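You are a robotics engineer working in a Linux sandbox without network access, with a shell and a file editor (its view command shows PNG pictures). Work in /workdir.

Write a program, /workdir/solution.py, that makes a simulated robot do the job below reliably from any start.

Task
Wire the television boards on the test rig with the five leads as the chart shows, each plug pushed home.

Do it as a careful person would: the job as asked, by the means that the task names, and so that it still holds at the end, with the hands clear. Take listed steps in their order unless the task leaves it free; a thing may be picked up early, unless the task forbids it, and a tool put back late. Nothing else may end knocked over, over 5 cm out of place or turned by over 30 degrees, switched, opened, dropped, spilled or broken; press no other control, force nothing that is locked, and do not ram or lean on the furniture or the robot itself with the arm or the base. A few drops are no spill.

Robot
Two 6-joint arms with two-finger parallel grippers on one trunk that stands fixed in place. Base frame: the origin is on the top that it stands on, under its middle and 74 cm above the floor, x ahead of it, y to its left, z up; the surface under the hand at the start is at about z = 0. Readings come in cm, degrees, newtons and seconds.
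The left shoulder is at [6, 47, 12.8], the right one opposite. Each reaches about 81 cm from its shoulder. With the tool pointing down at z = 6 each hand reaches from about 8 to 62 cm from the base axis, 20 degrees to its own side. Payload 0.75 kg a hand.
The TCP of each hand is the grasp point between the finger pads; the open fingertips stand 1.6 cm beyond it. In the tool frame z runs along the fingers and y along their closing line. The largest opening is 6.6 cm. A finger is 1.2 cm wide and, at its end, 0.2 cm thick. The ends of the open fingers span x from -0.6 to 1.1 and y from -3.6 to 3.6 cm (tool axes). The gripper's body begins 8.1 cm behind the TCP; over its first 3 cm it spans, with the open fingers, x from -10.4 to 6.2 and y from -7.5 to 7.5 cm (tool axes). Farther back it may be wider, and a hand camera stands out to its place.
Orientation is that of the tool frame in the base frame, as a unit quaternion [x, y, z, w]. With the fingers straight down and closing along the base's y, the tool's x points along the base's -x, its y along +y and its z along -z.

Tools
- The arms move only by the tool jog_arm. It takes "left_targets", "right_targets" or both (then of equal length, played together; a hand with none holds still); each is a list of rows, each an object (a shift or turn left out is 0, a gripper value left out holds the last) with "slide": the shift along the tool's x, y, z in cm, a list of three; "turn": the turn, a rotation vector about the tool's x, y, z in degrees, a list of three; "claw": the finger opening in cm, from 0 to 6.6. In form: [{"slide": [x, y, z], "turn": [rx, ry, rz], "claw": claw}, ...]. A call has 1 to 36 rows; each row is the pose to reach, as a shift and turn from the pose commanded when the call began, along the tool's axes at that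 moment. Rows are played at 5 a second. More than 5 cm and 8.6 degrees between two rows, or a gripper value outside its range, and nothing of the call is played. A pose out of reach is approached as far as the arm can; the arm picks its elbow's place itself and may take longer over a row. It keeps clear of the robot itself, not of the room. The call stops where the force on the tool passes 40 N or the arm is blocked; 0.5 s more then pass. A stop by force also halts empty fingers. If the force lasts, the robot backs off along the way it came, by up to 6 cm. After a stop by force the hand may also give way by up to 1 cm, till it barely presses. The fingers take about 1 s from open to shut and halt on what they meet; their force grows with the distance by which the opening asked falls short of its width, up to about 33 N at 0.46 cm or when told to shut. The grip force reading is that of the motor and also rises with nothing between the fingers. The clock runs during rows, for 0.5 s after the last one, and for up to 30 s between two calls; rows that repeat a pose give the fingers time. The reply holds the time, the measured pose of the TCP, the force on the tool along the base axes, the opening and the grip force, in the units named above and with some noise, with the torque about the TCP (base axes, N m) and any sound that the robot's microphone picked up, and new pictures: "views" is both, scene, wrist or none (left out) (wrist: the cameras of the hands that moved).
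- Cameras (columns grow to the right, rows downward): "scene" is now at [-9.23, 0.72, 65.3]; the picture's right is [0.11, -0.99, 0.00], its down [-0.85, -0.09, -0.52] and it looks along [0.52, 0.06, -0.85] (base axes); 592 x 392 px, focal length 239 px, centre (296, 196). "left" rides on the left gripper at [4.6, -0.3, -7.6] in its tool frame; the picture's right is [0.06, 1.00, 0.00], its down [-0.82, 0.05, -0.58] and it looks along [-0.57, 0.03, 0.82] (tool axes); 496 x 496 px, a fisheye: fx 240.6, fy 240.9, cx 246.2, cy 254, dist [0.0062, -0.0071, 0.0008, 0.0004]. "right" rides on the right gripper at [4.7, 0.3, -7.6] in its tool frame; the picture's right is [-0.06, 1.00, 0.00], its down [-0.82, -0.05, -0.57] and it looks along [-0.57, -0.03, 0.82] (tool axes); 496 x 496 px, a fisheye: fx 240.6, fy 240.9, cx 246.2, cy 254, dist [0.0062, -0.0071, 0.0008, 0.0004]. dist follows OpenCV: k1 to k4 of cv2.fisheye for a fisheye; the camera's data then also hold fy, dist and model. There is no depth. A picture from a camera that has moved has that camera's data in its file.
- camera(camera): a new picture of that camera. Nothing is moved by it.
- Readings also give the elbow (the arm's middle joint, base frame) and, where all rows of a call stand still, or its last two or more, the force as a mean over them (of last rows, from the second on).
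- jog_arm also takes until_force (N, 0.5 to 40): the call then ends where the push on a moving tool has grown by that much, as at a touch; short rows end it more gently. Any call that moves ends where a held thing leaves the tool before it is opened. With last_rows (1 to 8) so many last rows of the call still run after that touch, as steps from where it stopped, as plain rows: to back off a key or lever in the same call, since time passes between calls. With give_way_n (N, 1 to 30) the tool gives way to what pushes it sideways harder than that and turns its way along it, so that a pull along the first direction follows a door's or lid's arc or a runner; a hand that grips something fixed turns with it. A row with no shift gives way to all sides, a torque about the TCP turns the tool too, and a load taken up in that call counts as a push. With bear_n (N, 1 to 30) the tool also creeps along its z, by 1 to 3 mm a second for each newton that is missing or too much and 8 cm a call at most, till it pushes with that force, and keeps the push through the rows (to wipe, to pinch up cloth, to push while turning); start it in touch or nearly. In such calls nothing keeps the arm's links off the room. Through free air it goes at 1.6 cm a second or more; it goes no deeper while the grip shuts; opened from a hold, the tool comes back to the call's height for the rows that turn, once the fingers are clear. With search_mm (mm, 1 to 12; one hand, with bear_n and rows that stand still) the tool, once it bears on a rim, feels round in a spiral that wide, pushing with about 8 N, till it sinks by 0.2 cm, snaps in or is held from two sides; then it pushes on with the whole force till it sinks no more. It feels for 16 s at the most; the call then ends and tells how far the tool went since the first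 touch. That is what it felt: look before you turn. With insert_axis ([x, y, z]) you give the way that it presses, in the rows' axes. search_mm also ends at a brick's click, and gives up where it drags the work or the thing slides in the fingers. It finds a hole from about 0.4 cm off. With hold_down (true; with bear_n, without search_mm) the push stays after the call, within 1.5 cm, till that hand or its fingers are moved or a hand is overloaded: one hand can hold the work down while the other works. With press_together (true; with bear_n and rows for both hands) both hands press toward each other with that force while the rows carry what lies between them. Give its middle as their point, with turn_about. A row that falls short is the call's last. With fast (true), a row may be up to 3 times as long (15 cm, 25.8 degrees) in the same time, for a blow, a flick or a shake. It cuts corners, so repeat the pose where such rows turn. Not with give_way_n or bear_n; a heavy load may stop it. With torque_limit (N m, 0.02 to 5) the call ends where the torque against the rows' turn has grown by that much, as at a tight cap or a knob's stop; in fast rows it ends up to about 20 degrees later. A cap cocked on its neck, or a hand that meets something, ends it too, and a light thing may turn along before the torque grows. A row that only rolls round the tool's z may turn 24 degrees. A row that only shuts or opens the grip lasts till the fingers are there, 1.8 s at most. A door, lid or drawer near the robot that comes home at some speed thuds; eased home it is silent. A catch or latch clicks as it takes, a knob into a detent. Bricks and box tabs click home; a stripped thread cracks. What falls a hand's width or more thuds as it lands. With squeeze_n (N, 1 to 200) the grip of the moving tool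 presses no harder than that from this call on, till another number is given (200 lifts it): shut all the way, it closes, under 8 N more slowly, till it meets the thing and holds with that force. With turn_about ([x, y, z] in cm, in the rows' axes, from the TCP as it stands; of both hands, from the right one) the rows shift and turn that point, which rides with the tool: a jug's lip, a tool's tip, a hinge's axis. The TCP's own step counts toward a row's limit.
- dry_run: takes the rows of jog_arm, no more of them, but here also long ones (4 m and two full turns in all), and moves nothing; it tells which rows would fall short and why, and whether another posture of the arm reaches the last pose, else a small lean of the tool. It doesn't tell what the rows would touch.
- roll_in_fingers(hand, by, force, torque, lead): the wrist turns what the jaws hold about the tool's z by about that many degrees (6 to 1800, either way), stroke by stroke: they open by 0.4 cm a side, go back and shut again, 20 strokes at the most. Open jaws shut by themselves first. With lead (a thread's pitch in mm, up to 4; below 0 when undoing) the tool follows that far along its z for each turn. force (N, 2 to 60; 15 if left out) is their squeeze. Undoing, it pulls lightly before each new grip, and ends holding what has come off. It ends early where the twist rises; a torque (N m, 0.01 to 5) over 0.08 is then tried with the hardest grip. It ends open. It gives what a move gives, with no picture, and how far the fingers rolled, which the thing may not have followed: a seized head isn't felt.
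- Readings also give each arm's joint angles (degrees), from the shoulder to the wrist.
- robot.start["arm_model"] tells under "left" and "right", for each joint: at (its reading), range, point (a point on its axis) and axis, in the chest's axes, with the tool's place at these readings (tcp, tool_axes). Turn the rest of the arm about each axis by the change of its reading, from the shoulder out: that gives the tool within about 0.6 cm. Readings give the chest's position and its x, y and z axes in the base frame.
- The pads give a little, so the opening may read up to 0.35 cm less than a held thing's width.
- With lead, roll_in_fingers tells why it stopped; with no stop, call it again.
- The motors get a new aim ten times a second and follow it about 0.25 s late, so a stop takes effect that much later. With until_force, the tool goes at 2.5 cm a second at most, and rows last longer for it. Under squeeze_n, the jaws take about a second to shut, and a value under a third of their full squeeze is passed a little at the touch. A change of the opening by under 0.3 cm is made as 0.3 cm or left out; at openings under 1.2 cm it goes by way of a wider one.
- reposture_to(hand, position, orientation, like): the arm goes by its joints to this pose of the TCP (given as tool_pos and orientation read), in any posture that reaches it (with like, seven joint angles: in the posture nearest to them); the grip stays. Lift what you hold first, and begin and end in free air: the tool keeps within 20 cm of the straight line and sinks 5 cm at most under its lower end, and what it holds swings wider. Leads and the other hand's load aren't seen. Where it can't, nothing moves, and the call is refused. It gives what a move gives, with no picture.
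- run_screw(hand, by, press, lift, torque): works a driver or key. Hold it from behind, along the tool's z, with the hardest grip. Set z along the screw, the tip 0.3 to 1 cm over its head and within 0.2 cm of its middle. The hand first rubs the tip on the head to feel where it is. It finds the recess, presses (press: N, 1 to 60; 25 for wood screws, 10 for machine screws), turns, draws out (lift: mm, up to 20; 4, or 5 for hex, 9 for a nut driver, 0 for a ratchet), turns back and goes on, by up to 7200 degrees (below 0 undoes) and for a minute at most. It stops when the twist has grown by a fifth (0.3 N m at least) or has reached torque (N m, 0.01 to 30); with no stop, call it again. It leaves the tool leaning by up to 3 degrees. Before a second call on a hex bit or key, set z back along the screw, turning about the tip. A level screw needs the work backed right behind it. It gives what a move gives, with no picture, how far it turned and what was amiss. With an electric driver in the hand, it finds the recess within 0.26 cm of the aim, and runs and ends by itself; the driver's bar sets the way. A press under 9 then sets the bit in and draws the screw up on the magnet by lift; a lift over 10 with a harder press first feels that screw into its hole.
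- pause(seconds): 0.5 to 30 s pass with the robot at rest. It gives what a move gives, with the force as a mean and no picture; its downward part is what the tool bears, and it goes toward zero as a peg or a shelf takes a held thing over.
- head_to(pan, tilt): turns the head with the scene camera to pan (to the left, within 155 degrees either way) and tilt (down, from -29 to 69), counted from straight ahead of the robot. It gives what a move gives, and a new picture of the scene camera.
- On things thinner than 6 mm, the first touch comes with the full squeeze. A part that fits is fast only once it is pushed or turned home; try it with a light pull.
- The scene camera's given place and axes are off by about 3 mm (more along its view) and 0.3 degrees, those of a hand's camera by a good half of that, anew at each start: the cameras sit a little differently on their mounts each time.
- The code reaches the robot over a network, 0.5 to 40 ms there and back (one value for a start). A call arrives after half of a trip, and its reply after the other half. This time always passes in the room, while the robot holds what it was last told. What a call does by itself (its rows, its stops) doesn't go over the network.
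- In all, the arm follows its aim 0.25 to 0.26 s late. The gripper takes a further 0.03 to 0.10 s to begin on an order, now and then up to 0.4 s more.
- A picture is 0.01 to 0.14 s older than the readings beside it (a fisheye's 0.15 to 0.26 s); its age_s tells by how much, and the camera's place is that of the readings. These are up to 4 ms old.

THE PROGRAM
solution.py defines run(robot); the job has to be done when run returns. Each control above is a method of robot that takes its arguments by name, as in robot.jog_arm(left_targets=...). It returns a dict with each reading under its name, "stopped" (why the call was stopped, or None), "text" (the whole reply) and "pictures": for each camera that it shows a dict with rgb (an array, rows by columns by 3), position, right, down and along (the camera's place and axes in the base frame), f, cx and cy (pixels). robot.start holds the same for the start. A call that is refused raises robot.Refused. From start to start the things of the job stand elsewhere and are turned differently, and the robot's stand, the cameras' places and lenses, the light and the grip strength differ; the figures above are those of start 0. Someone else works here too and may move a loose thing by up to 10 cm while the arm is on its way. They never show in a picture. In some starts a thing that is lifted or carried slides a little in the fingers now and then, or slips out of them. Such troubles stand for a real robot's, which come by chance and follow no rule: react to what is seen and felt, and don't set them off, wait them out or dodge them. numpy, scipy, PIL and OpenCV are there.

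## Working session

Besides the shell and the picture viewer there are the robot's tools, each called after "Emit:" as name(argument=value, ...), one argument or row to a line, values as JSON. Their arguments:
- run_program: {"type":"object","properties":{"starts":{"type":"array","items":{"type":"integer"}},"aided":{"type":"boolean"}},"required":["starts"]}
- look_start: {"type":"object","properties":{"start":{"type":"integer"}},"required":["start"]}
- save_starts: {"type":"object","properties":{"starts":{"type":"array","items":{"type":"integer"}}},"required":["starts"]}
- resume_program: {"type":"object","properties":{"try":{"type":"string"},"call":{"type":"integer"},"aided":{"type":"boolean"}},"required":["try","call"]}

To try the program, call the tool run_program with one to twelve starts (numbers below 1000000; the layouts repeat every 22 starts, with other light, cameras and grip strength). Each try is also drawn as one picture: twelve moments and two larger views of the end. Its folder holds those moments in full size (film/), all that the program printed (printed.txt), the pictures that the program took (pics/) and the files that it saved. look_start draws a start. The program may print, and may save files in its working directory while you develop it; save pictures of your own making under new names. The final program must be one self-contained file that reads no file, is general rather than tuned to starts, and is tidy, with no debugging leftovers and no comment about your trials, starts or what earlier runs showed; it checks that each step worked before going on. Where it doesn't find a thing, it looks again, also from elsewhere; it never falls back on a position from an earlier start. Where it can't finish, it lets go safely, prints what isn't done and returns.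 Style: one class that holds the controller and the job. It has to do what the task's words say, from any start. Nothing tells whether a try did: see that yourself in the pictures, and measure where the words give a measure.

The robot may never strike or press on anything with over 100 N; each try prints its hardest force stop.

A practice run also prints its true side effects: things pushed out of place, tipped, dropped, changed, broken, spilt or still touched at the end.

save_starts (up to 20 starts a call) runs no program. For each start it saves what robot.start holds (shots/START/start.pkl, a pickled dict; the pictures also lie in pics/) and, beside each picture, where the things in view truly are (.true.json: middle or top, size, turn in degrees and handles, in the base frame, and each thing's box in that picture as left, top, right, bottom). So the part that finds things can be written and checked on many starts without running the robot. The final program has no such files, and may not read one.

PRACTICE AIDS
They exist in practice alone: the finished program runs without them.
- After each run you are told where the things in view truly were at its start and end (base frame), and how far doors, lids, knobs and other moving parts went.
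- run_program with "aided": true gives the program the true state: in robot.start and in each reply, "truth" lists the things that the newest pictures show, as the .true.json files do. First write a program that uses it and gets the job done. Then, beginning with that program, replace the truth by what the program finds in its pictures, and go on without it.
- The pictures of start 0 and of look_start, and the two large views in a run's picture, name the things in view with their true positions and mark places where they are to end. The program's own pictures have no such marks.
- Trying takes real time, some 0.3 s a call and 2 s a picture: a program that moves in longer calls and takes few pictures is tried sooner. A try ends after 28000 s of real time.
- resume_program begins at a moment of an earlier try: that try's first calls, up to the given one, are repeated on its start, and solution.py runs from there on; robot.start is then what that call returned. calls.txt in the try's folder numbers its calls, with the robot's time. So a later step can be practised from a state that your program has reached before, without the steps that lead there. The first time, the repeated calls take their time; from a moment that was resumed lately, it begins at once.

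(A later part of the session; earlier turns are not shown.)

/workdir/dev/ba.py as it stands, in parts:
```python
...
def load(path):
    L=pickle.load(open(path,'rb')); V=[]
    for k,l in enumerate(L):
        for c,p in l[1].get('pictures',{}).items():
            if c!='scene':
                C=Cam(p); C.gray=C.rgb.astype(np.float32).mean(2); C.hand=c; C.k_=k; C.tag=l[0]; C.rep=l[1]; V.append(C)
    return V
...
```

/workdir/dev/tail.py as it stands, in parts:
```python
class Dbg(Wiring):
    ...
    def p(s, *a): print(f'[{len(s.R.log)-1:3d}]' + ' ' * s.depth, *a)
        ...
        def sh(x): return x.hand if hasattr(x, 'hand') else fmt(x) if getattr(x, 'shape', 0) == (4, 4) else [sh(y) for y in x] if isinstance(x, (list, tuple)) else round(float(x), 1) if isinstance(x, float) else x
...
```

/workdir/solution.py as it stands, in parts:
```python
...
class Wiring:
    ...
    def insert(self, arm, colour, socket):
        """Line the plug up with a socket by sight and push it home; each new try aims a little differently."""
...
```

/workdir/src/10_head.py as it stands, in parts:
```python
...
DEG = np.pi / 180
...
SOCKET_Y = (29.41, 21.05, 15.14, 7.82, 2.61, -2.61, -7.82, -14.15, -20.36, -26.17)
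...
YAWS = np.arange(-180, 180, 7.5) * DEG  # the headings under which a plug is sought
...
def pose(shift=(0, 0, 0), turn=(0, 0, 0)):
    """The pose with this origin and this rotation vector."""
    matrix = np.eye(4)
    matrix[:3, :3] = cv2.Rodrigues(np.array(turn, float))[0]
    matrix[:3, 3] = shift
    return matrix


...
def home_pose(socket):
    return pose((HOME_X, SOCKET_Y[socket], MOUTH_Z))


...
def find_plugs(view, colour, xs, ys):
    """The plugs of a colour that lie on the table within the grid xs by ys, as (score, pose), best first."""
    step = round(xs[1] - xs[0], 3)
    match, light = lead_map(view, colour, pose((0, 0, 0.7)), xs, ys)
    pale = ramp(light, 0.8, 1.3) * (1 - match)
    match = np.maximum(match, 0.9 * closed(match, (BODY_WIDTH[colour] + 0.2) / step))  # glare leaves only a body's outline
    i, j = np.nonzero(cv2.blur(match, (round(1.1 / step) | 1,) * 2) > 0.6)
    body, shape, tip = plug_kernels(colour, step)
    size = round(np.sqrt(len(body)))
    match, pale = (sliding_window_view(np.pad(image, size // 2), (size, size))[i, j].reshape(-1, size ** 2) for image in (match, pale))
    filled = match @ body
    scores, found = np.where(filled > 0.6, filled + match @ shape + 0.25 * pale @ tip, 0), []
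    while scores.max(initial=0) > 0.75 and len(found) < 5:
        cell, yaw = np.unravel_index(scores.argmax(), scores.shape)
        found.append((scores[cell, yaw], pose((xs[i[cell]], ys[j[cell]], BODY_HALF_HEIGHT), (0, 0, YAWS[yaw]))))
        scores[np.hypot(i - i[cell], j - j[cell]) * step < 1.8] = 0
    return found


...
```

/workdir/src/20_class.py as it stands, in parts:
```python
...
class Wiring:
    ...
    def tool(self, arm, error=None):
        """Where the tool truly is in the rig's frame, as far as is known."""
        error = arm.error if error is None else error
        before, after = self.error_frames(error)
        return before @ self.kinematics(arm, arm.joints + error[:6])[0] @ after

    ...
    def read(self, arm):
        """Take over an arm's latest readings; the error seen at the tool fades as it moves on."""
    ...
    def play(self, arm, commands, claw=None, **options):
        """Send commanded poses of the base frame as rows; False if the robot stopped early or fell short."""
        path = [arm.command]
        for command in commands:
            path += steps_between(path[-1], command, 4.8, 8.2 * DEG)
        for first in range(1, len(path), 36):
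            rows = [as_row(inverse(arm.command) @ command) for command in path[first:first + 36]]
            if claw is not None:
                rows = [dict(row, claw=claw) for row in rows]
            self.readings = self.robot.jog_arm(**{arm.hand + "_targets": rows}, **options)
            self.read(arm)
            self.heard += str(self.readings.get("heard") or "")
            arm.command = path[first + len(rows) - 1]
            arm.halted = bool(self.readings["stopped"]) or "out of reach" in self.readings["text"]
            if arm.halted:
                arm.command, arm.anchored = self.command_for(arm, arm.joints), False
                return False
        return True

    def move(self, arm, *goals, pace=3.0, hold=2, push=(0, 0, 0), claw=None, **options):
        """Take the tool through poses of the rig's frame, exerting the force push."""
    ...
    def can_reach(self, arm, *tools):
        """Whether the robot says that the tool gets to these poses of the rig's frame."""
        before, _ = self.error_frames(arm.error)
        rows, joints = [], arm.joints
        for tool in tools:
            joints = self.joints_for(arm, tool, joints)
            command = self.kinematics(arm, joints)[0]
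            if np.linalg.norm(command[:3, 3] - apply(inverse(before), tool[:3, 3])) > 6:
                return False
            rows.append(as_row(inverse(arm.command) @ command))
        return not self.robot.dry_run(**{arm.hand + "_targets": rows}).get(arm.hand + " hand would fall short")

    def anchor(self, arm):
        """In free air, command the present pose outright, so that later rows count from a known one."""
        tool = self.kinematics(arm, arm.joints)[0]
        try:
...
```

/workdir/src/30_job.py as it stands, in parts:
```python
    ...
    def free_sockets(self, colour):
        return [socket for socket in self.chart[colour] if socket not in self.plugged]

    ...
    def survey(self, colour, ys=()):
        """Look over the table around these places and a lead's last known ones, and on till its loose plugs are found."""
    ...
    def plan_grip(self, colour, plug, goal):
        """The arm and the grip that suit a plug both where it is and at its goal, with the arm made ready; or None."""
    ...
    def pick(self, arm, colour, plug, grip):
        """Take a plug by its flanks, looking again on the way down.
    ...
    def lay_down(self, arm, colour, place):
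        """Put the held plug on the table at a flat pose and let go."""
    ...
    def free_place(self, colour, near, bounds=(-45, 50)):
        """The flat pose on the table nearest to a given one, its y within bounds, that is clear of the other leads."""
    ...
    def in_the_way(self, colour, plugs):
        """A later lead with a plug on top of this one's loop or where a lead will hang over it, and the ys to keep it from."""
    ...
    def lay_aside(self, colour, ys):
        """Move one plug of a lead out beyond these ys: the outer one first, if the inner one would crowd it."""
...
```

```bash
cd /workdir && cat src/30_job.py; cat dev/mk.sh
```

```text
    def look_from(self, tool):
        """The view of the nearer hand from a pose, or from as near to it as that arm reaches; None if it doesn't get there."""
        arm = max(self.arms.values(), key=lambda arm: self.slack(arm, tool))
        toward = unit((apply(self.to_rig, arm.points[0]) - tool[:3, 3]) * (1, 1, 0))
        tool = pose(toward * max(3 - self.slack(arm, tool), 0)) @ tool
        self.make_room(arm)
        above = pose((0, 0, max(TRAVEL_Z - tool[2, 3], 0))) @ tool
        if not self.can_reach(arm, tool) or not self.go(arm, above, tool, within=1, pace=4, hold=3, claw=OPEN):
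            return None
        view = self.look(arm)
        self.sight_rig(arm, view)
        return view

    def free_sockets(self, colour):
        return [socket for socket in self.chart[colour] if socket not in self.plugged]

    def note_plugs(self, view):
        """Take over the loose plugs that a view from above shows; each keeps the view."""
        centre = view.camera[:2, 3] + (1.5, 0)
        for colour in filter(self.free_sockets, self.chart):
            seen = [fit for fit in spot_plugs(view, colour, centre, 19) if all(
                np.linalg.norm(at_height(view, fit.pose[:3, 3], MOUTH_Z) - home_pose(socket)[:3, 3]) > 2 for socket in self.plugged)]
            for fit in seen:
                fit.view, fit.pose = view, fit.flat
            earlier = [fit for fit in self.loose[colour] if all(apart(fit.pose, new.pose) > 2 for new in seen)]
            self.loose[colour] = sorted(seen + earlier, key=lambda fit: -fit.merit)[:len(self.free_sockets(colour))]

    def survey(self, colour, ys=()):
        """Look over the table around these places and a lead's last known ones, and on till its loose plugs are found."""
        ys = [*ys, *self.last_seen.get(colour, ())] or [SOCKET_Y[socket] for socket in self.chart[colour]]
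        count = int(np.ptp(ys) // 26) + 1
        needed = [(-6, y) for y in np.linspace(min(ys), max(ys), 2 * count + 1)[1::2]]
        further = [(x, np.clip(np.mean(ys) + aside, -42, 46))
                   for x, aside in ((-2, 8), (-2, -8), (-12, 0), (-6, 22), (-6, -22), (-12, 18), (-12, -18))]
        self.loose = {colour: [] for colour in self.chart}
        for number, place in enumerate(needed + further):
            if number >= len(needed) and len(self.loose[colour]) == len(self.free_sockets(colour)):
                break
            view = self.look_from(hand_pose((*place, SURVEY_Z), tilt=0))
            if view:
                self.note_plugs(view)
        self.last_seen.update({lead: [fit.pose[1, 3] for fit in fits] for lead, fits in self.loose.items() if fits})
        return sorted((fit.pose for fit in self.loose[colour]), key=lambda plug: -plug[1, 3])

    def sight_seated(self, view, socket):
        """The fit of the plug in a socket, with whether it is there at all and whether it is home."""
        fits = [fit_plug(view, self.plugged[socket], home_pose(socket) @ pose((-out, 0, 0)), (0.3, 0.06, 0.06, 2, 4, 4),
                         seated=True, span=4) for out in (0, 0.5)]
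        fit = max(fits, key=lambda fit: fit.count)
        fit.good = fit.count >= 12 and fit.share > 0.6
        fit.home = fit.good and fit.pose[0, 3] > HOME_X - 0.13 and abs(heading(fit.pose)) < 5 * DEG
        return fit

    def inspect(self, sockets, view=None):
        """Strike off those of the plugged sockets whose plug is not seen to be home, not from close by either."""
        for socket in sockets:
            near = view is not None and abs(view.camera[1, 3] - SOCKET_Y[socket]) < 9
            fit = self.sight_seated(view, socket) if near else None
            for aside in (-3, 1):
                if fit is None or not fit.home:
                    view = self.look_from(hand_pose((-2.5, SOCKET_Y[socket] + aside, 10)))
                    fit = self.sight_seated(view, socket) if view else fit
            if fit is not None and not fit.home:
                del self.plugged[socket]
                if fit.good:
                    self.unseated[socket] = fit.pose

    # ------------------------------------------------------------ one plug

    def crowding(self, tool, opening):
        """How deep the fingers at this pose would reach into the rig or into a plug that is home."""
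        back, heel, toe, front = np.array(FINGER_OUTLINE[:4])
        edges = np.r_[np.linspace(toe, front, 12), np.linspace(heel, back, 8)]
        outer = edges + np.outer(0.25 + 0.35 * (heel[2] - edges[:, 2]), (0, 1, 0))
        points = apply(tool, np.concatenate([finger_points(part, opening, side) for part in (edges, outer) for side in (-1, 1)]))
        boxes = [((-0.2, RIG_ENDS[0], -1), (20, RIG_ENDS[1], 4.9))]
        boxes += [((-3.6, SOCKET_Y[socket] - 1, 3), (0, SOCKET_Y[socket] + 1, 4.6)) for socket in self.plugged]
        return max(np.minimum(points - low, high - points).min(1).max(initial=0) for low, high in boxes)

    def plan_grip(self, colour, plug, goal):
        """The arm and the grip that suit a plug both where it is and at its goal, with the arm made ready; or None."""
        options = []
        for arm in self.arms.values():
            for tilt in (15, 25, 5, 33):
                grip = grip_pose(tilt * DEG)
                slack = min(self.slack(arm, place @ grip) for place in (plug, goal))
                cost = 2 * max(2.5 - slack, 0) + abs(tilt - 15) / 12 - slack / 50
                if slack > 0.2:
                    options.append((cost + 6 * self.crowding(plug @ grip, BODY_WIDTH[colour] + 1.1), arm, grip))
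        for _, arm, grip in sorted(options, key=lambda option: option[0]):
            self.make_room(arm)
            if self.can_reach(arm, plug @ grip @ pose((0, 0, -5.5)), plug @ grip):
                return arm, grip
        return None

    def find_again(self, arm, colour, plug, within):
        """A plug's pose as the hand that is over it sees it, and that view; no pose if it isn't near the given one."""
        view = self.look(arm)
        self.sight_rig(arm, view)
        fits = [] if plug[2, 3] > 3 else spot_plugs(view, colour, plug[:2, 3], within + 3)
        fits = [fit for fit in fits if apart(fit.pose, plug) < within]
        kept = fit_plug(view, colour, plug, (0.3, 0.3, 0.2, 5, 5, 5), seated=plug[0, 3] > HOME_X - 1 and plug[2, 3] > 3, span=8)
        if kept.count >= 16 and kept.share > 0.7 and kept.share > max((fit.share + 0.05 for fit in fits), default=0):
            return kept.pose, view
        return min((fit.pose for fit in fits), key=lambda found: apart(found, plug), default=None), view

    def pick(self, arm, colour, plug, grip):
        """Take a plug by its flanks, looking again on the way down.

        Where something lies in the fingers' way, they come down before or behind the
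        plug instead and plough along it.
        """
        opening = BODY_WIDTH[colour] + 1.1

        def over(height, aside=0.0, ahead=0.0):
            deeper = pose((0, 0, -np.clip(plug[2, 3] - BODY_HALF_HEIGHT, 0, 0.3)))
            return deeper @ squared(plug) @ pose((ahead, 0, 0)) @ grip @ pose((0, aside, -height))

        if not self.go(arm, hand_pose((*over(5.5)[:2, 3], TRAVEL_Z - 2), heading(plug)), over(5.5), within=0.3, hold=3, claw=OPEN):
            return False
        plug, view = self.find_again(arm, colour, plug, 2.5)
        if plug is None:
            return False
        hanging = {lead for socket, lead in self.plugged.items() if lead != colour and abs(SOCKET_Y[socket] - plug[1, 3]) < 10}
        aside = way_past_cords(view, plug, hanging, opening)
        self.grip(arm, opening)
        way_down = [over(5, aside), over(2, aside)]
        for ahead in (0, 2.4, -2.6):
            if ahead and self.crowding(over(0, ahead=ahead), opening) > 0:
                continue
            if not self.go(arm, *way_down, over(2), within=0.3, pace=1.2, hold=3):
                return False
            way_down, (plug, _) = [], self.find_again(arm, colour, plug, 1.2)
            if plug is None or not self.go(arm, *[over(1.6, ahead=ahead)] * bool(ahead), over(1.1, ahead=ahead), pace=0.8):
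                return False
            if ahead:
                self.move(arm, over(0.15, ahead=ahead), over(0.15), pace=0.4, hold=3)
            if self.set_down(arm, over(0)):
                arm.held = centred(inverse(self.tool(arm)) @ plug)
                self.grip(arm, 0.0)
                if self.holds(arm, colour):
                    return True
                arm.held = None
                self.grip(arm, opening)
        return False

    def set_down(self, arm, goal):
        """Lower the fingers to a pose at the table, but don't bear on that; False if they stay short of the pose."""
        for _ in range(3):
            self.move(arm, goal, pace=0.4, hold=3)
            miss = np.abs(twist(inverse(goal) @ self.tool(arm))[:3])
            if self.readings.get(arm.hand + "_mean force", self.readings[arm.hand + "_force"])[2] > 7:
                self.move(arm, pose((0, 0, 0.03)) @ self.tool(arm), hold=3)
                break
            if (miss < (0.3, 0.3, 0.08)).all():
                break
        return (miss < (0.5, 0.5, 0.55)).all()

    def holds(self, arm, colour):
        return arm.held is not None and -0.35 < arm.opening - BODY_WIDTH[colour] < 0.12

    def sight_plug(self, arm, view, colour):
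        """Correct how the plug sits in the fingers, which it may have slid in; False if it isn't seen to sit well."""
        tool = view.camera @ inverse(arm.mount)
        fit = fit_plug(view, colour, tool @ arm.held, (0.15, 0.04, 0.1, 1, 2, 1.2), span=6)
        if fit.share < 0.8:
            guesses = [tool @ arm.held @ pose((0, 0, z), (0, pitch * DEG, 0)) for z in (-0.3, 0.1) for pitch in (-14, 0, 14)]
            fits = [fit_plug(view, colour, guess, (0.5, 0.04, 0.25, 1, 7, 1.2), span=22) for guess in guesses]
            fit = max([fit, *fits], key=lambda each: each.share + 0.08 * (each is fit))
        fit.good = fit.count >= 12 and fit.share > 0.6
        if fit.good:
            arm.held = inverse(tool) @ fit.pose
            heel, toe = apply(inverse(arm.held), (FINGER_HEEL, FINGER_TOE))
            fit.good = -0.2 < toe[0] < 0.85 and heel[2] < 0.05 and -5 * DEG < np.arcsin(arm.held[2, 0]) < 40 * DEG
        return fit

    def tip(self, arm, socket):
        """Where the held plug's tip is, counted from the middle of a socket's mouth."""
        return apply(self.tool(arm) @ arm.held, (TIP_END, 0, 0)) - (FACE_X, SOCKET_Y[socket], MOUTH_Z)

    def tool_for(self, arm, socket, tip):
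        """The tool's pose that has the held plug in line with a socket and its tip at this place."""
        return pose(np.add(tip, (FACE_X - TIP_END, SOCKET_Y[socket], MOUTH_Z))) @ inverse(arm.held)

    def carry(self, arm, colour, goal, height):
        """Lift the held plug to a height, take it over a goal and lower it there; False if it is lost on the way."""
        plug = self.tool(arm) @ arm.held
        lifted, above = (pose((min(place[0, 3] - 0.8, -5.5), place[1, 3], height), (0, 0, heading(place))) for place in (plug, goal))
        for places, pace in (([lifted], 1.2), ([above, goal], 1.6)):
            self.go(arm, *(place @ inverse(arm.held) for place in places), within=0.6, tries=1, pace=pace)
            if arm.halted or not self.holds(arm, colour):
                return False
        return True

    def insert(self, arm, colour, socket):
        """Line the plug up with a socket by sight and push it home; each new try aims a little differently."""
        for bias in ((0, 0), (0, -0.03), (0.08, 0), (-0.08, 0), (0, 0.08), (0, -0.1)):
            self.go(arm, self.tool_for(arm, socket, (-1.4, *bias)), within=0.2, pace=0.8, hold=3)
            if not self.holds(arm, colour):
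                return False
            view = self.look(arm)
            self.sight_rig(arm, view)
            if not self.sight_plug(arm, view, colour).good:
                return False
            self.go(arm, self.tool_for(arm, socket, (-0.5, *bias)), within=0.12, pace=0.4, hold=3)
            self.sight_rig(arm, self.look(arm))
            depth = self.centre(arm, socket, bias)
            if depth > -0.17 and self.press(arm, socket, bias):
                return True
            self.correct_by_touch(arm, depth)
        return False

    def centre(self, arm, socket, bias):
        """Set the tip on the socket's mouth and, bearing on it lightly, edge it into the middle; how deep it then seems to be."""
        self.move(arm, self.tool_for(arm, socket, (0.03, *bias)), pace=0.2, hold=3)
        push = np.zeros(3)
        for step in range(7):
            depth, *miss = self.tip(arm, socket) - (0, *bias)
            if depth > 0.2 or step > 1 and depth < -0.17 or push[0] and abs(miss[0]) < 0.09 and abs(miss[1]) < 0.07:
                break
            push = np.r_[2.0 if depth > -0.1 or step else 0.0, push[1:] - (push[0] > 0) * np.multiply(miss, (4, 8))]
            self.move(arm, self.tool_for(arm, socket, (max(depth, -0.02) + 0.05, *bias)), push=push, hold=3)
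        return depth

    def correct_by_touch(self, arm, depth):
        """The tip met the socket's face at this seeming depth, so the plug is misjudged along the line of sight."""
        sight = apply(arm.held, (TIP_END, 0, 0)) - arm.mount[:3, 3]
        arm.held = pose(-0.8 * np.clip(depth, -0.45, 0.3) * sight / (sight @ arm.held[:3, 0])) @ arm.held

    def press(self, arm, socket, bias):
        """Push ever harder, along the line from the pads to the tip, until the plug snaps home or begins to slip."""
        known, line = len(self.heard), bias
        pads = (BODY_HALF_HEIGHT + apply(inverse(arm.held), (FINGER_HEEL, FINGER_TOE))[:, 2].mean()) / 2
        for force in (5, 9, 13, 17, 21, 25, 29, 33):
            depth, *across = self.tip(arm, socket)
            if depth < 0.13 and force > 21 or depth > 0.9 or np.abs(np.subtract(across, bias)).max() > 0.35:
                break
            line = across if 0.13 < depth < 0.25 else line
            push = force * np.array([1, 0, -pads / TIP_END])
            if not self.move(arm, self.tool_for(arm, socket, (depth + 0.06, *line)), push=push, hold=3) or "snap" in self.heard[known:]:
                break
        self.move(arm, self.tool(arm), hold=3)
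        return "snap" in self.heard[known:]

    def let_go(self, arm, colour):
        """Open the fingers a little and draw them back."""
        self.grip(arm, BODY_WIDTH[colour] + 1.1)
        arm.held = None
        self.move(arm, self.tool(arm) @ pose((0, 0, -4)), pace=1.2, hold=3)

    def lay_down(self, arm, colour, place):
        """Put the held plug on the table at a flat pose and let go."""
        if self.holds(arm, colour):
            plug = self.tool(arm) @ arm.held
            low, high = sorted((plug[1, 3], place[1, 3]))
            over_cords = any(low - 2 < SOCKET_Y[socket] < high + 2 for socket in self.plugged)
            self.carry(arm, colour, pose((0, 0, 0.3)) @ place, CARRY_Z if over_cords else max(plug[2, 3], 2.0))
        self.last_seen[colour] = [*self.last_seen.get(colour, ()), self.tool(arm)[1, 3]]
        self.let_go(arm, colour)

    def free_place(self, colour, near, bounds=(-45, 50)):
        """The flat pose on the table nearest to a given one, its y within bounds, that is clear of the other leads."""
        others = [[fit.pose for fit in fits] for lead, fits in self.loose.items() if lead != colour]

        def cost(place):
            crowded = sum(6 * max(4.5 - apart(place, plug), 0) for plugs in others for plug in plugs)
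            crowded += sum(15 * in_loop(place[:3, 3], plugs) for plugs in others)
            crowded += sum(4 * max(CORD_ROOM - abs(place[1, 3] - SOCKET_Y[socket]), 0) for socket in self.plugged)
            crowded += sum(10 * max(BASE_ROOM - apart(place, self.to_rig @ pose(arm.points[0])), 0) for arm in self.arms.values())
            return apart(place, near) + crowded

        ys = np.clip(np.clip(near[1, 3], *bounds) + np.arange(-8, 8.1, 1.0), *bounds)
        return min((pose((x, y, BODY_HALF_HEIGHT), (0, 0, heading(near))) for x in np.arange(-13, -5.9, 1.0) for y in ys), key=cost)

    # ------------------------------------------------------------ one lead

    def in_the_way(self, colour, plugs):
        """A later lead with a plug on top of this one's loop or where a lead will hang over it, and the ys to keep it from."""
        order = list(self.chart)
        for other in order[order.index(colour) + 1:]:
            taken = [SOCKET_Y[socket] for lead in order[:order.index(other)] for socket in self.chart[lead]]
            for fit in self.loose[other] if self.tries["aside", other] < 4 else ():
                x, y, _ = fit.pose[:3, 3]
                if in_loop((x, y), plugs):
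                    if lies_over(fit.view, other, fit.pose, colour):
                        return other, taken + [plug[1, 3] for plug in plugs]
                elif x > -LOOP_LENGTH - 4 and min(taken) - CORD_ROOM + 1.5 < y < max(taken) + CORD_ROOM - 1.5:
                    return other, taken
        return None

    def lay_aside(self, colour, ys):
        """Move one plug of a lead out beyond these ys: the outer one first, if the inner one would crowd it."""
        self.tries["aside", colour] += 1
        plugs = self.survey(colour)
        if not plugs:
            return
        side = 1 if np.mean([plug[1, 3] for plug in plugs]) > (min(ys) + max(ys)) / 2 else -1
        limit = (max(ys) if side > 0 else min(ys)) + side * CORD_ROOM
        outer, plug = plugs[::side][0], plugs[::side][-1]
        if outer is not plug and side * (outer[1, 3] - limit) < 4:
            plug, limit = outer, limit + side * 6
        place = self.free_place(colour, pose(plug[:3, 3], (0, 0, side * 15 * DEG)), sorted((limit, limit + side * 8)))
        planned = self.plan_grip(colour, plug, place)
        if planned and self.pick(planned[0], colour, plug, planned[1]):
            self.lay_down(planned[0], colour, place)

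    def choose(self, colour, plugs):
        """The plug to take next and its socket: the one that leaves the other plug trailing behind it."""
        free = self.free_sockets(colour)
        if len(plugs) < len(free):
            return plugs[0], min(free, key=lambda socket: abs(SOCKET_Y[socket] - plugs[0][1, 3]))
        return max(zip(plugs, free, (1, -1)), key=lambda pair: pair[2] * (SOCKET_Y[pair[1]] - pair[0][1, 3]))[:2]

    def plug_in(self, colour, plug, socket):
        """Take a plug to its socket, push it home and see that it is; what doesn't go in is laid down again."""
        planned = self.plan_grip(colour, plug, home_pose(socket))
        if not planned or not self.pick(planned[0], colour, plug, planned[1]):
            return
        arm = planned[0]
        at_socket = np.linalg.norm(plug[:3, 3] - home_pose(socket)[:3, 3]) < 2
        before = pose((-3.4, 0, 0.6)) @ home_pose(socket)
        if (at_socket or self.carry(arm, colour, before, CARRY_Z)) and self.insert(arm, colour, socket):
            self.plugged[socket] = colour
            self.last_seen[colour] = [y for y in self.last_seen.get(colour, ()) if abs(y - plug[1, 3]) > 1]
            self.let_go(arm, colour)
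            view = self.look(arm)
            self.sight_rig(arm, view)
            self.inspect([socket], view)
        else:
            self.lay_down(arm, colour, self.free_place(colour, pose(self.tool(arm)[:3, 3] - (5, 0, 0))))

    def advance(self, colour):
        """Do the next thing that a lead needs: make room for it, or plug in one of its ends."""
        for socket in self.free_sockets(colour):
            if socket in self.unseated:
                self.tries[colour] += 1
                return self.plug_in(colour, self.unseated.pop(socket), socket)
        plugs = self.survey(colour, [SOCKET_Y[socket] for socket in self.free_sockets(colour)])
        obstacle = self.in_the_way(colour, plugs)
        if obstacle:
            return self.lay_aside(*obstacle)
        self.tries[colour] += 1
        if plugs:
            self.plug_in(colour, *self.choose(colour, plugs))

    # ------------------------------------------------------------ the job

    def prepare(self):
        """Park the arms, measure the hand cameras, find the rig and read the chart; False if these can't be made out."""
        for arm in self.arms.values():
            self.park(arm)
            self.calibrate_mount(arm)
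        for head in (None, (0, 48), (-10, 52), (10, 44)):
            reply = self.robot.camera(camera="scene") if head is None else self.robot.head_to(pan=head[0], tilt=head[1])
            picture = reply["pictures"]["scene"]
            view = make_view(picture, camera_pose(picture), lens_mask(picture))
            rig = find_rig(view)
            if rig is None:
                continue
            view.camera = inverse(rig) @ view.camera
            chart = read_chart(view)
            if chart:
                self.to_rig = inverse(rig)
                self.chart = {colour: chart[colour] for colour in sorted(chart, key=lambda colour: -chart[colour][0])}
                for colour in chart:
                    seen = find_plugs(view, colour, np.arange(-24, 7, 0.2), np.arange(-45, 48, 0.2))[:2]
                    self.last_seen[colour] = [plug[1, 3] for _, plug in seen if apart(plug, seen[0][1]) < 22]
                return True
        return False

    def wire(self, most):
        """Wire the leads, inner ones before those that span them, till all are seen to be home or have had so many tries."""
        inspected = False
        while True:
            open_leads = [colour for colour in self.chart if self.free_sockets(colour) and self.tries[colour] < most]
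            if "pop" in self.heard or not open_leads and not inspected:
                self.heard, inspected = "", True
                self.inspect(sorted(self.plugged))
            elif open_leads:
                self.advance(open_leads[0])
                inspected = False
            else:
                return

    def run(self):
        if not self.prepare():
            print("Not done: the rig or its chart could not be made out; nothing was wired.")
            return
        for most in (7, 12):
            if len(self.plugged) < len(SOCKET_Y):
                self.wire(most)
        for arm in self.arms.values():
            self.park(arm)
        missing = [f"{colour} plug in socket {socket + 1}" for colour in self.chart for socket in self.free_sockets(colour)]
        print("Not done: " + ", ".join(missing) if missing else "All five leads are plugged home.")


def run(robot):
    Wiring(robot).run()
cd /workdir
cat src/10_head.py src/20_class.py src/30_job.py > final.py
cat final.py dev/dbg.py dev/rec.py dev/tail.py $@ > solution.py && python -c "import solution"
```

```bash
cd /workdir && sed -n 340,385p src/10_head.py; cat dev/dbg.py dev/rec.py dev/tail.py; cat dev/sum.sh dev/lg.sh; ls runs | tail -30
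```

```text
    """The pixels that a plug and the first piece of its cord may cover."""
    corners = [(x, y, z) for x in (-3, 1.1) for y in (-0.95, 0.95) for z in (-0.6, 0.6)]
    corners += [(TIP_END + 0.15, y, 0.35) for y in (-0.7, 0.7)]
    covered = np.zeros(picture["rgb"].shape[:2], np.uint8)
    cv2.fillConvexPoly(covered, cv2.convexHull(project(picture, apply(to_camera, corners)).round().astype(np.int32)), 1)
    return covered > 0


# ---------------------------------------------------------------- fitting a model to a picture

def behind_boxes(points, eye, boxes):
    """Which points some box hides from the eye."""
    if not len(boxes):
        return np.zeros(len(points), bool)
    toward = eye - points
    toward = np.where(np.abs(toward) < 1e-9, 1e-9, toward)[:, None]
    low, high = (boxes[:, 0] + 0.02 - points[:, None]) / toward, (boxes[:, 1] - 0.02 - points[:, None]) / toward
    enter, leave = np.minimum(low, high).max(2), np.maximum(low, high).min(2)
    return ((leave > enter) & (leave > 0) & (enter < 1)).any(1)


def visible_edges(view, model, to_camera, clear):
    """The model's edge points in sight: index, pixel, normal toward the brighter side, and whether that side is known."""
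    eye = inverse(to_camera)[:3, 3]
    facing = np.einsum("nij,nj->ni", model.faces, unit(eye - model.points))
    pixels = project(view.picture, apply(to_camera, model.points))
    cell = pixels.round().astype(int)
    inside = ((cell >= 4) & (cell < np.array(clear.shape[::-1]) - 4)).all(1)
    index = np.flatnonzero(inside & (facing.max(1) > 0.08))
    index = index[clear[cell[index, 1], cell[index, 0]]]
    index = index[~behind_boxes(model.points[index], eye, model.boxes)]
    points, pixels = model.points[index], pixels[index]
    along = project(view.picture, apply(to_camera, points + 0.01 * model.along[index])) - pixels
    inward = project(view.picture, apply(to_camera, points + 0.01 * model.inward[index])) - pixels
    normals = unit(along[:, ::-1] * (1, -1))
    normals *= np.where((normals * inward).sum(1) < 0, -1, 1)[:, None]
    return index, pixels, normals, facing[index].min(1) < 0.12


def edge_offsets(channels, which, pixels, normals, signed, reach):
    """For each point, how far along its normal the nearest clear edge lies, and that edge's slope."""
    steps = np.arange(-reach - 3, reach + 3.01, 0.5)
    sideways = np.linspace(-1.8, 1.8, 4)[None, None, :, None] * (normals[:, ::-1] * (1, -1))[:, None, None]
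    grid = (pixels[:, None, None] + steps[None, :, None, None] * normals[:, None, None] + sideways)
    profiles = np.array([sample(image, grid.reshape(len(pixels), -1, 2), cv2.INTER_CUBIC) for image in channels])
    rows = np.arange(len(pixels))
def overlay(view, items, scale=2, crop=None):
    im=np.clip(view.rgb*1.15,0,255).astype(np.uint8)[...,::-1].copy()
    x0,y0,x1,y1=crop or (0,0,im.shape[1],im.shape[0])
    im=cv2.resize(im[y0:y1,x0:x1],None,fx=scale,fy=scale,interpolation=cv2.INTER_CUBIC)
    for model,to_cam,col,clear in items:
        idx,px,nr,sg=visible_edges(view,model,to_cam,view.clear if clear is None else clear)
        for p in px:
            q=((p-(x0,y0)+0.5)*scale-0.5)*16
            cv2.circle(im,(int(q[0]),int(q[1])),14,col,-1,cv2.LINE_AA,4)
    return im[::-1,::-1] if view.picture.get('model')=='fisheye' else im


import pickle, copy, time
np.set_printoptions(linewidth=220, suppress=True, precision=2)
class Rec:
    def __init__(s, robot):
        s.r = robot; s.start = robot.start; s.log = [('start', {}, robot.start)]; s.Refused = robot.Refused
    def __getattr__(s, n):
        f = getattr(s.r, n)
        def g(**kw):
            rep = f(**kw); s.log.append((n, kw, rep)); return rep
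        return g
def fmt(T):
    z = T[:3, 2]
    return f"{T[:3,3]} yaw {heading(T)/DEG:.1f} roll {np.arcsin(T[2,1])/DEG:.1f} pitch {np.arcsin(T[2,0])/DEG:.1f}"


class Dbg(Wiring):
    def __init__(s, robot):
        s.R = Rec(robot); s.n = 0; s.shots = []; s.depth = 0
        super().__init__(s.R)
    def p(s, *a): print(f'[{len(s.R.log)-1:3d}]' + ' ' * s.depth, *a)
    def mark(s, v, pose_, colour, col=(255, 0, 255)):
        v.items.append((plug_model(colour), pose_, col)); s.shot(v)
    def shot(s, v):
        items = [(rig_model(s.plugged), inverse(v.camera), (0, 255, 0), None)] + [(m, inverse(v.camera) @ p, c, None) for m, p, c in v.items]
        cv2.imwrite(f'd{v.call:03d}_{v.tag}.jpg', overlay(v, items, 2))
    def look(s, arm):
        v = super().look(arm); v.call = len(s.R.log) - 1; v.items = []; v.tag = s.stack[-1]; v.hand = arm.hand
        s.shots.append(dict(call=v.call, hand=arm.hand, view=v, mount=arm.mount, opening=arm.opening, held=arm.held, plugged=dict(s.plugged), camera0=v.camera, doubt=arm.doubt, tag=v.tag))
        return v
    def sight_rig(s, arm, v):
        t0 = s.tool(arm); f = super().sight_rig(arm, v); d = twist(s.tool(arm) @ inverse(t0))
        s.p('rig', arm.hand, 'ok' if f.good else 'BAD', f.count, round(f.share, 2), s.tool(arm)[:3, 3] - t0[:3, 3], d[3:] / DEG, 'at', s.tool(arm)[:3, 3]); s.shot(v)
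        return f
    def sight_plug(s, arm, v, colour, *a, **k):
        h0 = arm.held; f = super().sight_plug(arm, v, colour, *a, **k); d = twist(inverse(h0) @ arm.held)
        s.p('held', 'BAD' if not f.good else 'SLID' if np.abs(d[:3]).max() > 0.3 or np.abs(d[3:]).max() > 6 * DEG else 'ok', f.count, round(f.share, 2), 'd', d[:3], d[3:] / DEG, 'toe', apply(inverse(arm.held), FINGER_TOE), 'tilt', round(np.arcsin(arm.held[2, 0]) / DEG), 'w', arm.opening); s.mark(v, f.pose, colour)
        return f
    def sight_seated(s, v, socket):
        f = super().sight_seated(v, socket)
        s.p('seated', socket, 'home' if f.home else 'NOT HOME', f.count, round(f.share, 2), fmt(inverse(home_pose(socket)) @ f.pose)); s.mark(v, f.pose, s.plugged[socket])
        return f
    def find_again(s, arm, colour, plug, within):
        r, v = super().find_again(arm, colour, plug, within)
        if r is None: s.p('again NOTHING')
        else: s.p('again', 'ok' if r[2, 2] > np.cos(7 * DEG) else 'TILTED', fmt(r)); s.mark(v, r, colour, (0, 255, 255))
        return r, v
    def move(s, arm, *g, **k):
        r = super().move(arm, *g, **k); F = s.readings.get(arm.hand + '_mean force', s.readings[arm.hand + '_force']); ins = s.socket is not None and arm.held is not None
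        if 'push' in k or not r or np.linalg.norm(F) > 12 or s.readings.get('heard') or ins:
            s.p('move', np.array(k['push']) if 'push' in k else '', 'F', F, 'tip' if ins else 'miss', s.tip(arm, s.socket) if ins else s.tool(arm)[:3, 3] - g[-1][:3, 3], s.readings['stopped'] or '', s.readings.get('heard') or '')
        return r
    def go(s, arm, *g, **k):
        r = super().go(arm, *g, **k)
        if not r: s.p('GO FAILED', s.tool(arm)[:3, 3] - g[-1][:3, 3], s.readings['stopped'])
        return r
    def grip(s, arm, o):
        r = super().grip(arm, o); s.p('grip' if o else 'shut', round(o, 1), arm.opening, s.readings[arm.hand + '_grasp_force'], 'F', s.readings[arm.hand + '_force'], s.readings['stopped'] or '', s.readings.get('heard') or '', 'at', s.tool(arm)[:3, 3]); return r
    def can_reach(s, arm, *t):
        r = super().can_reach(arm, *t)
        if not r: s.p('UNREACHABLE', arm.hand, t[-1][:3, 3], s.R.log[-1][2]['text'][:300] if s.R.log[-1][0] == 'dry_run' else '')
        return r
    def plan_grip(s, colour, plug, goal):
        r = super().plan_grip(colour, plug, goal)
        if r: s.p('plan', r[0].hand, 'tilt', round(np.arcsin(r[1][0, 2]) / DEG), 'slack', round(s.slack(r[0], plug @ r[1]), 1), round(s.slack(r[0], goal @ r[1]), 1), 'crowd', round(s.crowding(plug @ r[1], BODY_WIDTH[colour] + 1.1), 2))
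        else: s.p('NO PLAN')
        return r
    socket = None
    stack = ['top']
def _trace(name):
    f = getattr(Wiring, name)
    def g(s, *a, **k):
        def sh(x): return x.hand if hasattr(x, 'hand') else fmt(x) if getattr(x, 'shape', 0) == (4, 4) else [sh(y) for y in x] if isinstance(x, (list, tuple)) else round(float(x), 1) if isinstance(x, float) else x
        s.p('>', name, *[sh(x) for x in (a[:3] if name == 'pick' else a)]); s.depth += 1; s.stack.append(name)
        if name in ('advance', 'pick', 'carry'): s.states[len(s.R.log) - 1] = (name, copy.deepcopy({k: v for k, v in s.__dict__.items() if k not in ('R', 'robot', 'shots', 'states', 'readings', 'loose')}))
        if name == 'insert': s.socket = a[2]
        r = f(s, *a, **k); s.depth -= 1; s.stack.pop()
        if name == 'insert': s.socket = None
        if r is not None: s.p('<', name, 'FAILED' if r is False else sh(r))
        return r
    setattr(Dbg, name, g)
Dbg.states = {}
for _n in ('prepare', 'advance', 'survey', 'pick', 'carry', 'insert', 'lay_down', 'press', 'inspect', 'lay_aside', 'plug_in', 'set_down'):
    if hasattr(Wiring, _n): _trace(_n)
_spot = spot_plugs
def spot_plugs(view, colour, centre, radius):
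    r = _spot(view, colour, centre, radius)
    for f in r: W.p('spot', colour, round(f.score, 2), f.count, round(f.share, 2), fmt(f.pose)); W.mark(view, f.pose, colour)
    W.shots[-1].update(colour=colour, centre=centre, radius=radius)
    return r
_over = lies_over
def lies_over(view, colour, plug, other):
    r = _over(view, colour, plug, other); W.p('OVER' if r else 'NOT OVER', colour, other); return r
_way = way_past_cords
def way_past_cords(*a):
    r = _way(*a)
    if abs(r) > 0.01: W.p('SIDESTEP', round(r, 1))
    return r
def dump(w):
    for sh in w.shots: sh['camera'] = sh.pop('view').camera
    pickle.dump((w.R.log, w.shots, w.to_rig, w.states), open('log.pkl', 'wb'))
def run(robot):
    global W
    W = w = Dbg(robot)
    try: w.run()
    finally:
        dump(w); print('\n' * 2000)
# only what is out of the ordinary: dev/sum.sh DIR...
for d in "$@"; do echo "== $d"; sh dev/lg.sh $d | grep -v 'seated . home\|\] shut\|> advance\|snap$\|< survey\|prepare\|plan [a-z]* tilt 15 .*crowd 0.0$' | sed "s/ yaw / /g; s/ 0.5 \]/]/" | awk '{printf "%s%s", (/> plug_in|> lay_aside/ ? "\n" : "  ;"), $0} END {print ""}' | cut -c1-900; done
# compact log: dev/lg.sh DIR [from] [to]
grep -v '^$' runs/$1/printed.txt | awk -v a=${2:-0} -v b=${3:-99999} '{n=substr($0,2,4)+0; if(n>=a&&n<=b)print}' | grep -v '> set_down\|< set_down True\|rig .* ok\|< pick True\|< carry True\|< press True\|< insert True\|> survey\|> press\|held ok\|again ok\|\] *spot \|> carry\|> pick\|> insert\|> inspect\|\] *grip .*\]  *at' | grep -v 'move .*tip \[[^]]*\] *$' | sed 's/ roll -\?0.0 pitch -\?0.0//g; s/  */ /g' | cut -c1-190
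008_start0
009_start1
010_start0
010_start10
010_start3
010_start5
011_start1
012_start0
012_start11
013_start0
013_start14
013_start3
014_start3
015_start1
015_start10
015_start12
015_start2
015_start3
015_start4
015_start5
015_start6
016_start13
016_start15
016_start16
016_start17
016_start18
016_start19
016_start7
016_start8
016_start9
```

```bash
cd /workdir && cat > dev/t_down.py <<'E'
import sys,glob,pickle,re,numpy as np
sys.path.insert(0,'/workdir')
import solution
for d in sorted(glob.glob('runs/01[56]_*')):
    try: log=pickle.load(open(d+'/log.pkl','rb'))[0]
    except Exception as e: print(d,e); continue
    out=[]
    for l in open(d+'/printed.txt'):
        if '> set_down' in l: a=int(l[1:l.index(']')]); hand=l.split()[l.split().index('set_down')+1]
        if '< set_down' in l:
            b=int(l[1:l.index(']')])
            fs=[]
            for k in range(a,b+1):
                r=log[k][2]
                if log[k][0]=='jog_arm': fs.append(r.get(hand+'_mean force',r[hand+'_force'])[2])
            out.append(hand[0]+':'+'/'.join(f'{f:.0f}' for f in fs))
    print(d[5:],' '.join(out))
    del log
E
python dev/t_down.py
```

```text
015_start1 l:-1/1 r:1/1/-2 r:2/1 r:1/4/7/-0 r:1/1/-1/-1 r:0/0/4/-0 l:2/1 l:1/4 l:2/1 l:2/1 l:1/27/1 l:2/1 r:2/2/1/1
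015_start10 r:-1/1 r:1/5/1/4 r:1/1 r:2/2 r:-1/6/5/6 r:2/1 l:-1/1 l:1/2 l:2/2 l:2/13/0 l:-0/16/1
015_start12 r:-1/3 r:2/1 r:1/1/-1 r:-1/1 r:1/1 r:1/1/1 l:-0/7/-1 l:2/11/1 l:2/15/-0 l:2/20/1 l:2/12/1 l:1/10/0 l:1/4 l:-1/12/-1 l:1/4/8/-2
015_start2 r:-2/3/5/6 r:1/1 r:2/1 r:2/3/7/7 r:1/2 r:1/4/2/2 r:1/5/8/-1 l:2/8/-1 l:2/1 l:1/2 l:2/2
015_start3 r:-1/2/0/1 r:2/5 r:2/2 r:1/2 r:1/2 r:1/1/1 l:1/8/-1 l:2/18/-2 l:2/22/-1 l:2/8/-1 l:1/11/-2 l:-0/20/-2 l:1/22/4
015_start4 r:1/8/-1 r:2/6 r:1/5 r:1/14/-1 r:1/7/9/-2 r:1/4/0 r:1/2 r:1/3/8/-1 l:-1/1 l:1/5 l:1/5/10/-1 l:2/3
015_start5 r:-2/5 r:1/6 r:2/1 r:2/7/-1 r:2/7/9/-1 r:1/5 l:1/7/-1 l:2/12/-1 l:2/12/-0 l:2/2 l:0/4
015_start6 r:1/6 r:2/5 r:-1/10/-2 r:1/1 r:1/2 r:1/1 l:-2/7 l:2/2 l:1/1 l:2/2 l:-0/2/1
016_start13 l:1/8/-0 r:-2/5 r:1/4 r:-2/5/4/9/-1 r:1/1 r:1/1/4 l:-2/5 l:-2/9/-1 l:2/5 l:2/2 l:1/5
016_start15 r:1/5 r:2/5 r:1/2/1 r:-1/3 r:2/7 r:1/1 r:-2/9/-1 l:0/5 l:2/2/2 l:2/15/-0 l:2/2
016_start16 r:2/9/-1 r:1/16/-1 r:1/7/8/-0 r:-2/8/-1 r:2/2/3 r:2/9/-2 r:2/7/-1 r:1/4/10/-1 r:1/5/6/4 l:1/7/-1 l:2/4 l:1/6/12/-1 l:2/2
016_start17 r:2/2/2/2 r:1/7/-1 r:1/2 r:1/2/1/0 r:1/1 r:1/7/-2 r:2/1 r:1/1/0 r:0/1/1 l:2/6/8/-1 l:0/5 l:1/1/2/5 l:1/4 l:2/6/5/6 l:-1/8/-1
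016_start18 r:-1/6 r:2/4 r:0/6 r:2/2 r:2/1/0 r:1/2 r:-2/1/1 r:1/1 l:-3/8/-2 l:2/10/-1 l:2/12/-2 l:1/7/12/-2
runs/016_start19 [Errno 2] No such file or directory: 'runs/016_start19/log.pkl'
016_start7 r:2/15/-1 r:-1/1 r:1/1 r:2/10/-1 r:-0/13/-1 r:2/1 r:0/2 r:0/11/-1 l:1/10/-2 l:-1/5 l:-2/2/1 l:2/1
016_start8 r:-1/9/2 r:-1/9/-1 r:1/1 r:1/14/-1 r:2/12/1 r:1/3/2/4 l:0/8/-1 l:1/1/1 l:1/2 l:2/6/11/1 l:2/2
016_start9 r:-2/7/-1 r:2/4/10/-2 r:-1/2/1 r:1/2/2 r:1/3 r:1/1 l:-0/10/-0 l:1/4 l:2/8/1 l:-1/2 l:2/4 r:-0/1
```

```bash
cd /workdir && python - <<'E'
import re
def sub(path, old, new):
    s=open(path).read(); assert s.count(old)==1,(path,old,s.count(old)); open(path,'w').write(s.replace(old,new))
sub('src/10_head.py','''    match, pale = (sliding_window_view(np.pad(image, size // 2), (size, size))[i, j].reshape(-1, size ** 2) for image in (match, pale))
    filled = match @ body
    scores, found = np.where(filled > 0.6, filled + match @ shape + 0.25 * pale @ tip, 0), []
''','''    windows = [sliding_window_view(np.pad(image, size // 2), (size, size)) for image in (match, pale)]
    scores, found = np.zeros((len(i), len(YAWS))), []
    for batch in np.array_split(np.arange(len(i)), len(i) // 1000 + 1):
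        match, pale = (window[i[batch], j[batch]].reshape(-1, size ** 2) for window in windows)
        filled = match @ body
        scores[batch] = np.where(filled > 0.6, filled + match @ shape + 0.25 * pale @ tip, 0)
''')
sub('src/20_class.py','''        """Send commanded poses of the base frame as rows; False if the robot stopped early or fell short."""''',
'''        """Send commanded poses of the base frame as rows; False if the robot refused them, stopped early or fell short."""''')
sub('src/20_class.py','''            self.readings = self.robot.jog_arm(**{arm.hand + "_targets": rows}, **options)
            self.read(arm)
''','''            try:
                self.readings = self.robot.jog_arm(**{arm.hand + "_targets": rows}, **options)
            except self.robot.Refused:
                arm.halted = True
                return False
            self.read(arm)
''')
sub('src/20_class.py','''        return not self.robot.dry_run(**{arm.hand + "_targets": rows}).get(arm.hand + " hand would fall short")
''','''        try:
            return not self.robot.dry_run(**{arm.hand + "_targets": rows}).get(arm.hand + " hand would fall short")
        except self.robot.Refused:
            return False
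''')
sub('src/30_job.py','''        """Lower the fingers to a pose at the table, but don't bear on that; False if they stay short of the pose."""
        for _ in range(3):
            self.move(arm, goal, pace=0.4, hold=3)
''','''        """Lower the fingers by steps to a pose at the table, but don't bear on that; False if they stay short of the pose."""
        for height in (0.26, 0.13, 0, 0, 0):
            self.move(arm, pose((0, 0, height)) @ goal, pace=0.4, hold=3)
''')
sub('src/30_job.py','''        if fit.share < 0.8:
            guesses''','''        if fit.share < 0.87:
            guesses''')
sub('src/30_job.py','''        outer, plug = plugs[::side][0], plugs[::side][-1]
        if outer is not plug and side * (outer[1, 3] - limit) < 4:
            plug, limit = outer, limit + side * 6
        place = self.free_place(colour, pose(plug[:3, 3], (0, 0, side * 15 * DEG)), sorted((limit, limit + side * 8)))
        planned = self.plan_grip(colour, plug, place)
        if planned and self.pick(planned[0], colour, plug, planned[1]):
            self.lay_down(planned[0], colour, place)

    def choose(self, colour, plugs):
        """The plug to take next and its socket: the one that leaves the other plug trailing behind it."""
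        free = self.free_sockets(colour)
        if len(plugs) < len(free):
            return plugs[0], min(free, key=lambda socket: abs(SOCKET_Y[socket] - plugs[0][1, 3]))
        return max(zip(plugs, free, (1, -1)), key=lambda pair: pair[2] * (SOCKET_Y[pair[1]] - pair[0][1, 3]))[:2]

    def plug_in(self, colour, plug, socket):
        """Take a plug to its socket, push it home and see that it is; what doesn't go in is laid down again."""
        planned = self.plan_grip(colour, plug, home_pose(socket))
        if not planned or not self.pick(planned[0], colour, plug, planned[1]):
            return
        arm = planned[0]
        at_socket''','''        outer, inner = plugs[::side][0], plugs[::side][-1]
        moves = [(inner, limit)]
        if outer is not inner and side * (outer[1, 3] - limit) < 4:
            moves.insert(0, (outer, limit + side * 6))
        for plug, y in moves:
            place = self.free_place(colour, pose(plug[:3, 3], (0, 0, side * 15 * DEG)), sorted((y, y + side * 8)))
            if self.shift(colour, plug, place):
                return

    def shift(self, colour, plug, place):
        """Try to move a loose plug to another place on the table; False if neither hand reaches both."""
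        arm, grip = self.plan_grip(colour, plug, place)
        if arm and self.pick(arm, colour, plug, grip):
            self.lay_down(arm, colour, place)
        return arm is not None

    def pairings(self, colour, plugs):
        """A lead's loose plugs with their sockets; first the one that leaves the other plug trailing behind it."""
        free = self.free_sockets(colour)
        if len(plugs) < len(free):
            return [(plug, min(free, key=lambda socket: abs(SOCKET_Y[socket] - plug[1, 3]))) for plug in plugs]
        pairs = sorted(zip(plugs, free, (1, -1)), key=lambda pair: pair[2] * (pair[0][1, 3] - SOCKET_Y[pair[1]]))
        return [pair[:2] for pair in pairs]

    def plug_in(self, colour, plug, socket):
        """Try to take a plug to its socket and push it home; False if neither hand reaches both.

        A plug that doesn't go in is laid down again, and one that does is looked at once more.
        """
        arm, grip = self.plan_grip(colour, plug, home_pose(socket))
        if not arm or not self.pick(arm, colour, plug, grip):
            return arm is not None
        at_socket''')
sub('src/30_job.py','''            self.lay_down(arm, colour, self.free_place(colour, pose(self.tool(arm)[:3, 3] - (5, 0, 0))))

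''','''            self.lay_down(arm, colour, self.free_place(colour, pose(self.tool(arm)[:3, 3] - (5, 0, 0))))
        return True

''')
sub('src/30_job.py','''        """Do the next thing that a lead needs: make room for it, or plug in one of its ends."""
        for socket in self.free_sockets(colour):
            if socket in self.unseated:
                self.tries[colour] += 1
                return self.plug_in(colour, self.unseated.pop(socket), socket)
        plugs = self.survey(colour, [SOCKET_Y[socket] for socket in self.free_sockets(colour)])
        obstacle = self.in_the_way(colour, plugs)
        if obstacle:
            return self.lay_aside(*obstacle)
        self.tries[colour] += 1
        if plugs:
            self.plug_in(colour, *self.choose(colour, plugs))
''','''        """Do the next thing that a lead needs: make room for it, plug in one of its ends, or bring one within reach."""
        for socket in self.free_sockets(colour):
            if socket in self.unseated:
                self.tries[colour] += 1
                self.plug_in(colour, self.unseated.pop(socket), socket)
                return
        plugs = self.survey(colour, [SOCKET_Y[socket] for socket in self.free_sockets(colour)])
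        obstacle = self.in_the_way(colour, plugs)
        if obstacle:
            self.lay_aside(*obstacle)
            return
        self.tries[colour] += 1
        pairs = self.pairings(colour, plugs)
        if not any(self.plug_in(colour, plug, socket) for plug, socket in pairs):
            for plug, socket in pairs:
                nearer = np.clip(SOCKET_Y[socket], plug[1, 3] - 12, plug[1, 3] + 12)
                if self.shift(colour, plug, self.free_place(colour, pose((-9, nearer, 0)))):
                    return
''')
sub('src/30_job.py','''with the arm made ready; or None."""''','''with the arm made ready."""''')
sub('src/30_job.py','''                return arm, grip
        return None
''','''                return arm, grip
        return None, None
''')
sub('dev/rec.py',"        if r: s.p('plan'","        if r[0]: s.p('plan'")
sub('dev/rec.py',"'lay_aside', 'plug_in', 'set_down')","'lay_aside', 'plug_in', 'set_down', 'shift')")
# keep the debug harness small in memory
sub('dev/rec.py',"        s.shots.append(dict(call=v.call, hand=arm.hand, view=v,","        for old in s.shots[-2:]:\n            if 'view' in old: old['camera'] = old.pop('view').camera\n        s.shots.append(dict(call=v.call, hand=arm.hand, view=v,")
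sub('dev/rec.py',"    for sh in w.shots: sh['camera'] = sh.pop('view').camera","    for sh in w.shots:\n        if 'view' in sh: sh['camera'] = sh.pop('view').camera")
E
sh dev/mk.sh; sed -n '/def pairings/,/def prepare/p' final.py
```

```text
    def pairings(self, colour, plugs):
        """A lead's loose plugs with their sockets; first the one that leaves the other plug trailing behind it."""
        free = self.free_sockets(colour)
        if len(plugs) < len(free):
            return [(plug, min(free, key=lambda socket: abs(SOCKET_Y[socket] - plug[1, 3]))) for plug in plugs]
        pairs = sorted(zip(plugs, free, (1, -1)), key=lambda pair: pair[2] * (pair[0][1, 3] - SOCKET_Y[pair[1]]))
        return [pair[:2] for pair in pairs]

    def plug_in(self, colour, plug, socket):
        """Try to take a plug to its socket and push it home; False if neither hand reaches both.

        A plug that doesn't go in is laid down again, and one that does is looked at once more.
        """
        arm, grip = self.plan_grip(colour, plug, home_pose(socket))
        if not arm or not self.pick(arm, colour, plug, grip):
            return arm is not None
        at_socket = np.linalg.norm(plug[:3, 3] - home_pose(socket)[:3, 3]) < 2
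        before = pose((-3.4, 0, 0.6)) @ home_pose(socket)
        if (at_socket or self.carry(arm, colour, before, CARRY_Z)) and self.insert(arm, colour, socket):
            self.plugged[socket] = colour
            self.last_seen[colour] = [y for y in self.last_seen.get(colour, ()) if abs(y - plug[1, 3]) > 1]
            self.let_go(arm, colour)
            view = self.look(arm)
            self.sight_rig(arm, view)
            self.inspect([socket], view)
        else:
            self.lay_down(arm, colour, self.free_place(colour, pose(self.tool(arm)[:3, 3] - (5, 0, 0))))
        return True

    def advance(self, colour):
        """Do the next thing that a lead needs: make room for it, plug in one of its ends, or bring one within reach."""
        for socket in self.free_sockets(colour):
            if socket in self.unseated:
                self.tries[colour] += 1
                self.plug_in(colour, self.unseated.pop(socket), socket)
                return
        plugs = self.survey(colour, [SOCKET_Y[socket] for socket in self.free_sockets(colour)])
        obstacle = self.in_the_way(colour, plugs)
        if obstacle:
            self.lay_aside(*obstacle)
            return
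        self.tries[colour] += 1
        pairs = self.pairings(colour, plugs)
        if not any(self.plug_in(colour, plug, socket) for plug, socket in pairs):
            for plug, socket in pairs:
                nearer = np.clip(SOCKET_Y[socket], plug[1, 3] - 12, plug[1, 3] + 12)
                if self.shift(colour, plug, self.free_place(colour, pose((-9, nearer, 0)))):
                    return

    # ------------------------------------------------------------ the job

    def prepare(self):Traceback (most recent call last):
  File "<stdin>", line 138, in <module>
  File "<stdin>", line 3, in sub
AssertionError: ('dev/rec.py', "        if r: s.p('plan'", 0)
```

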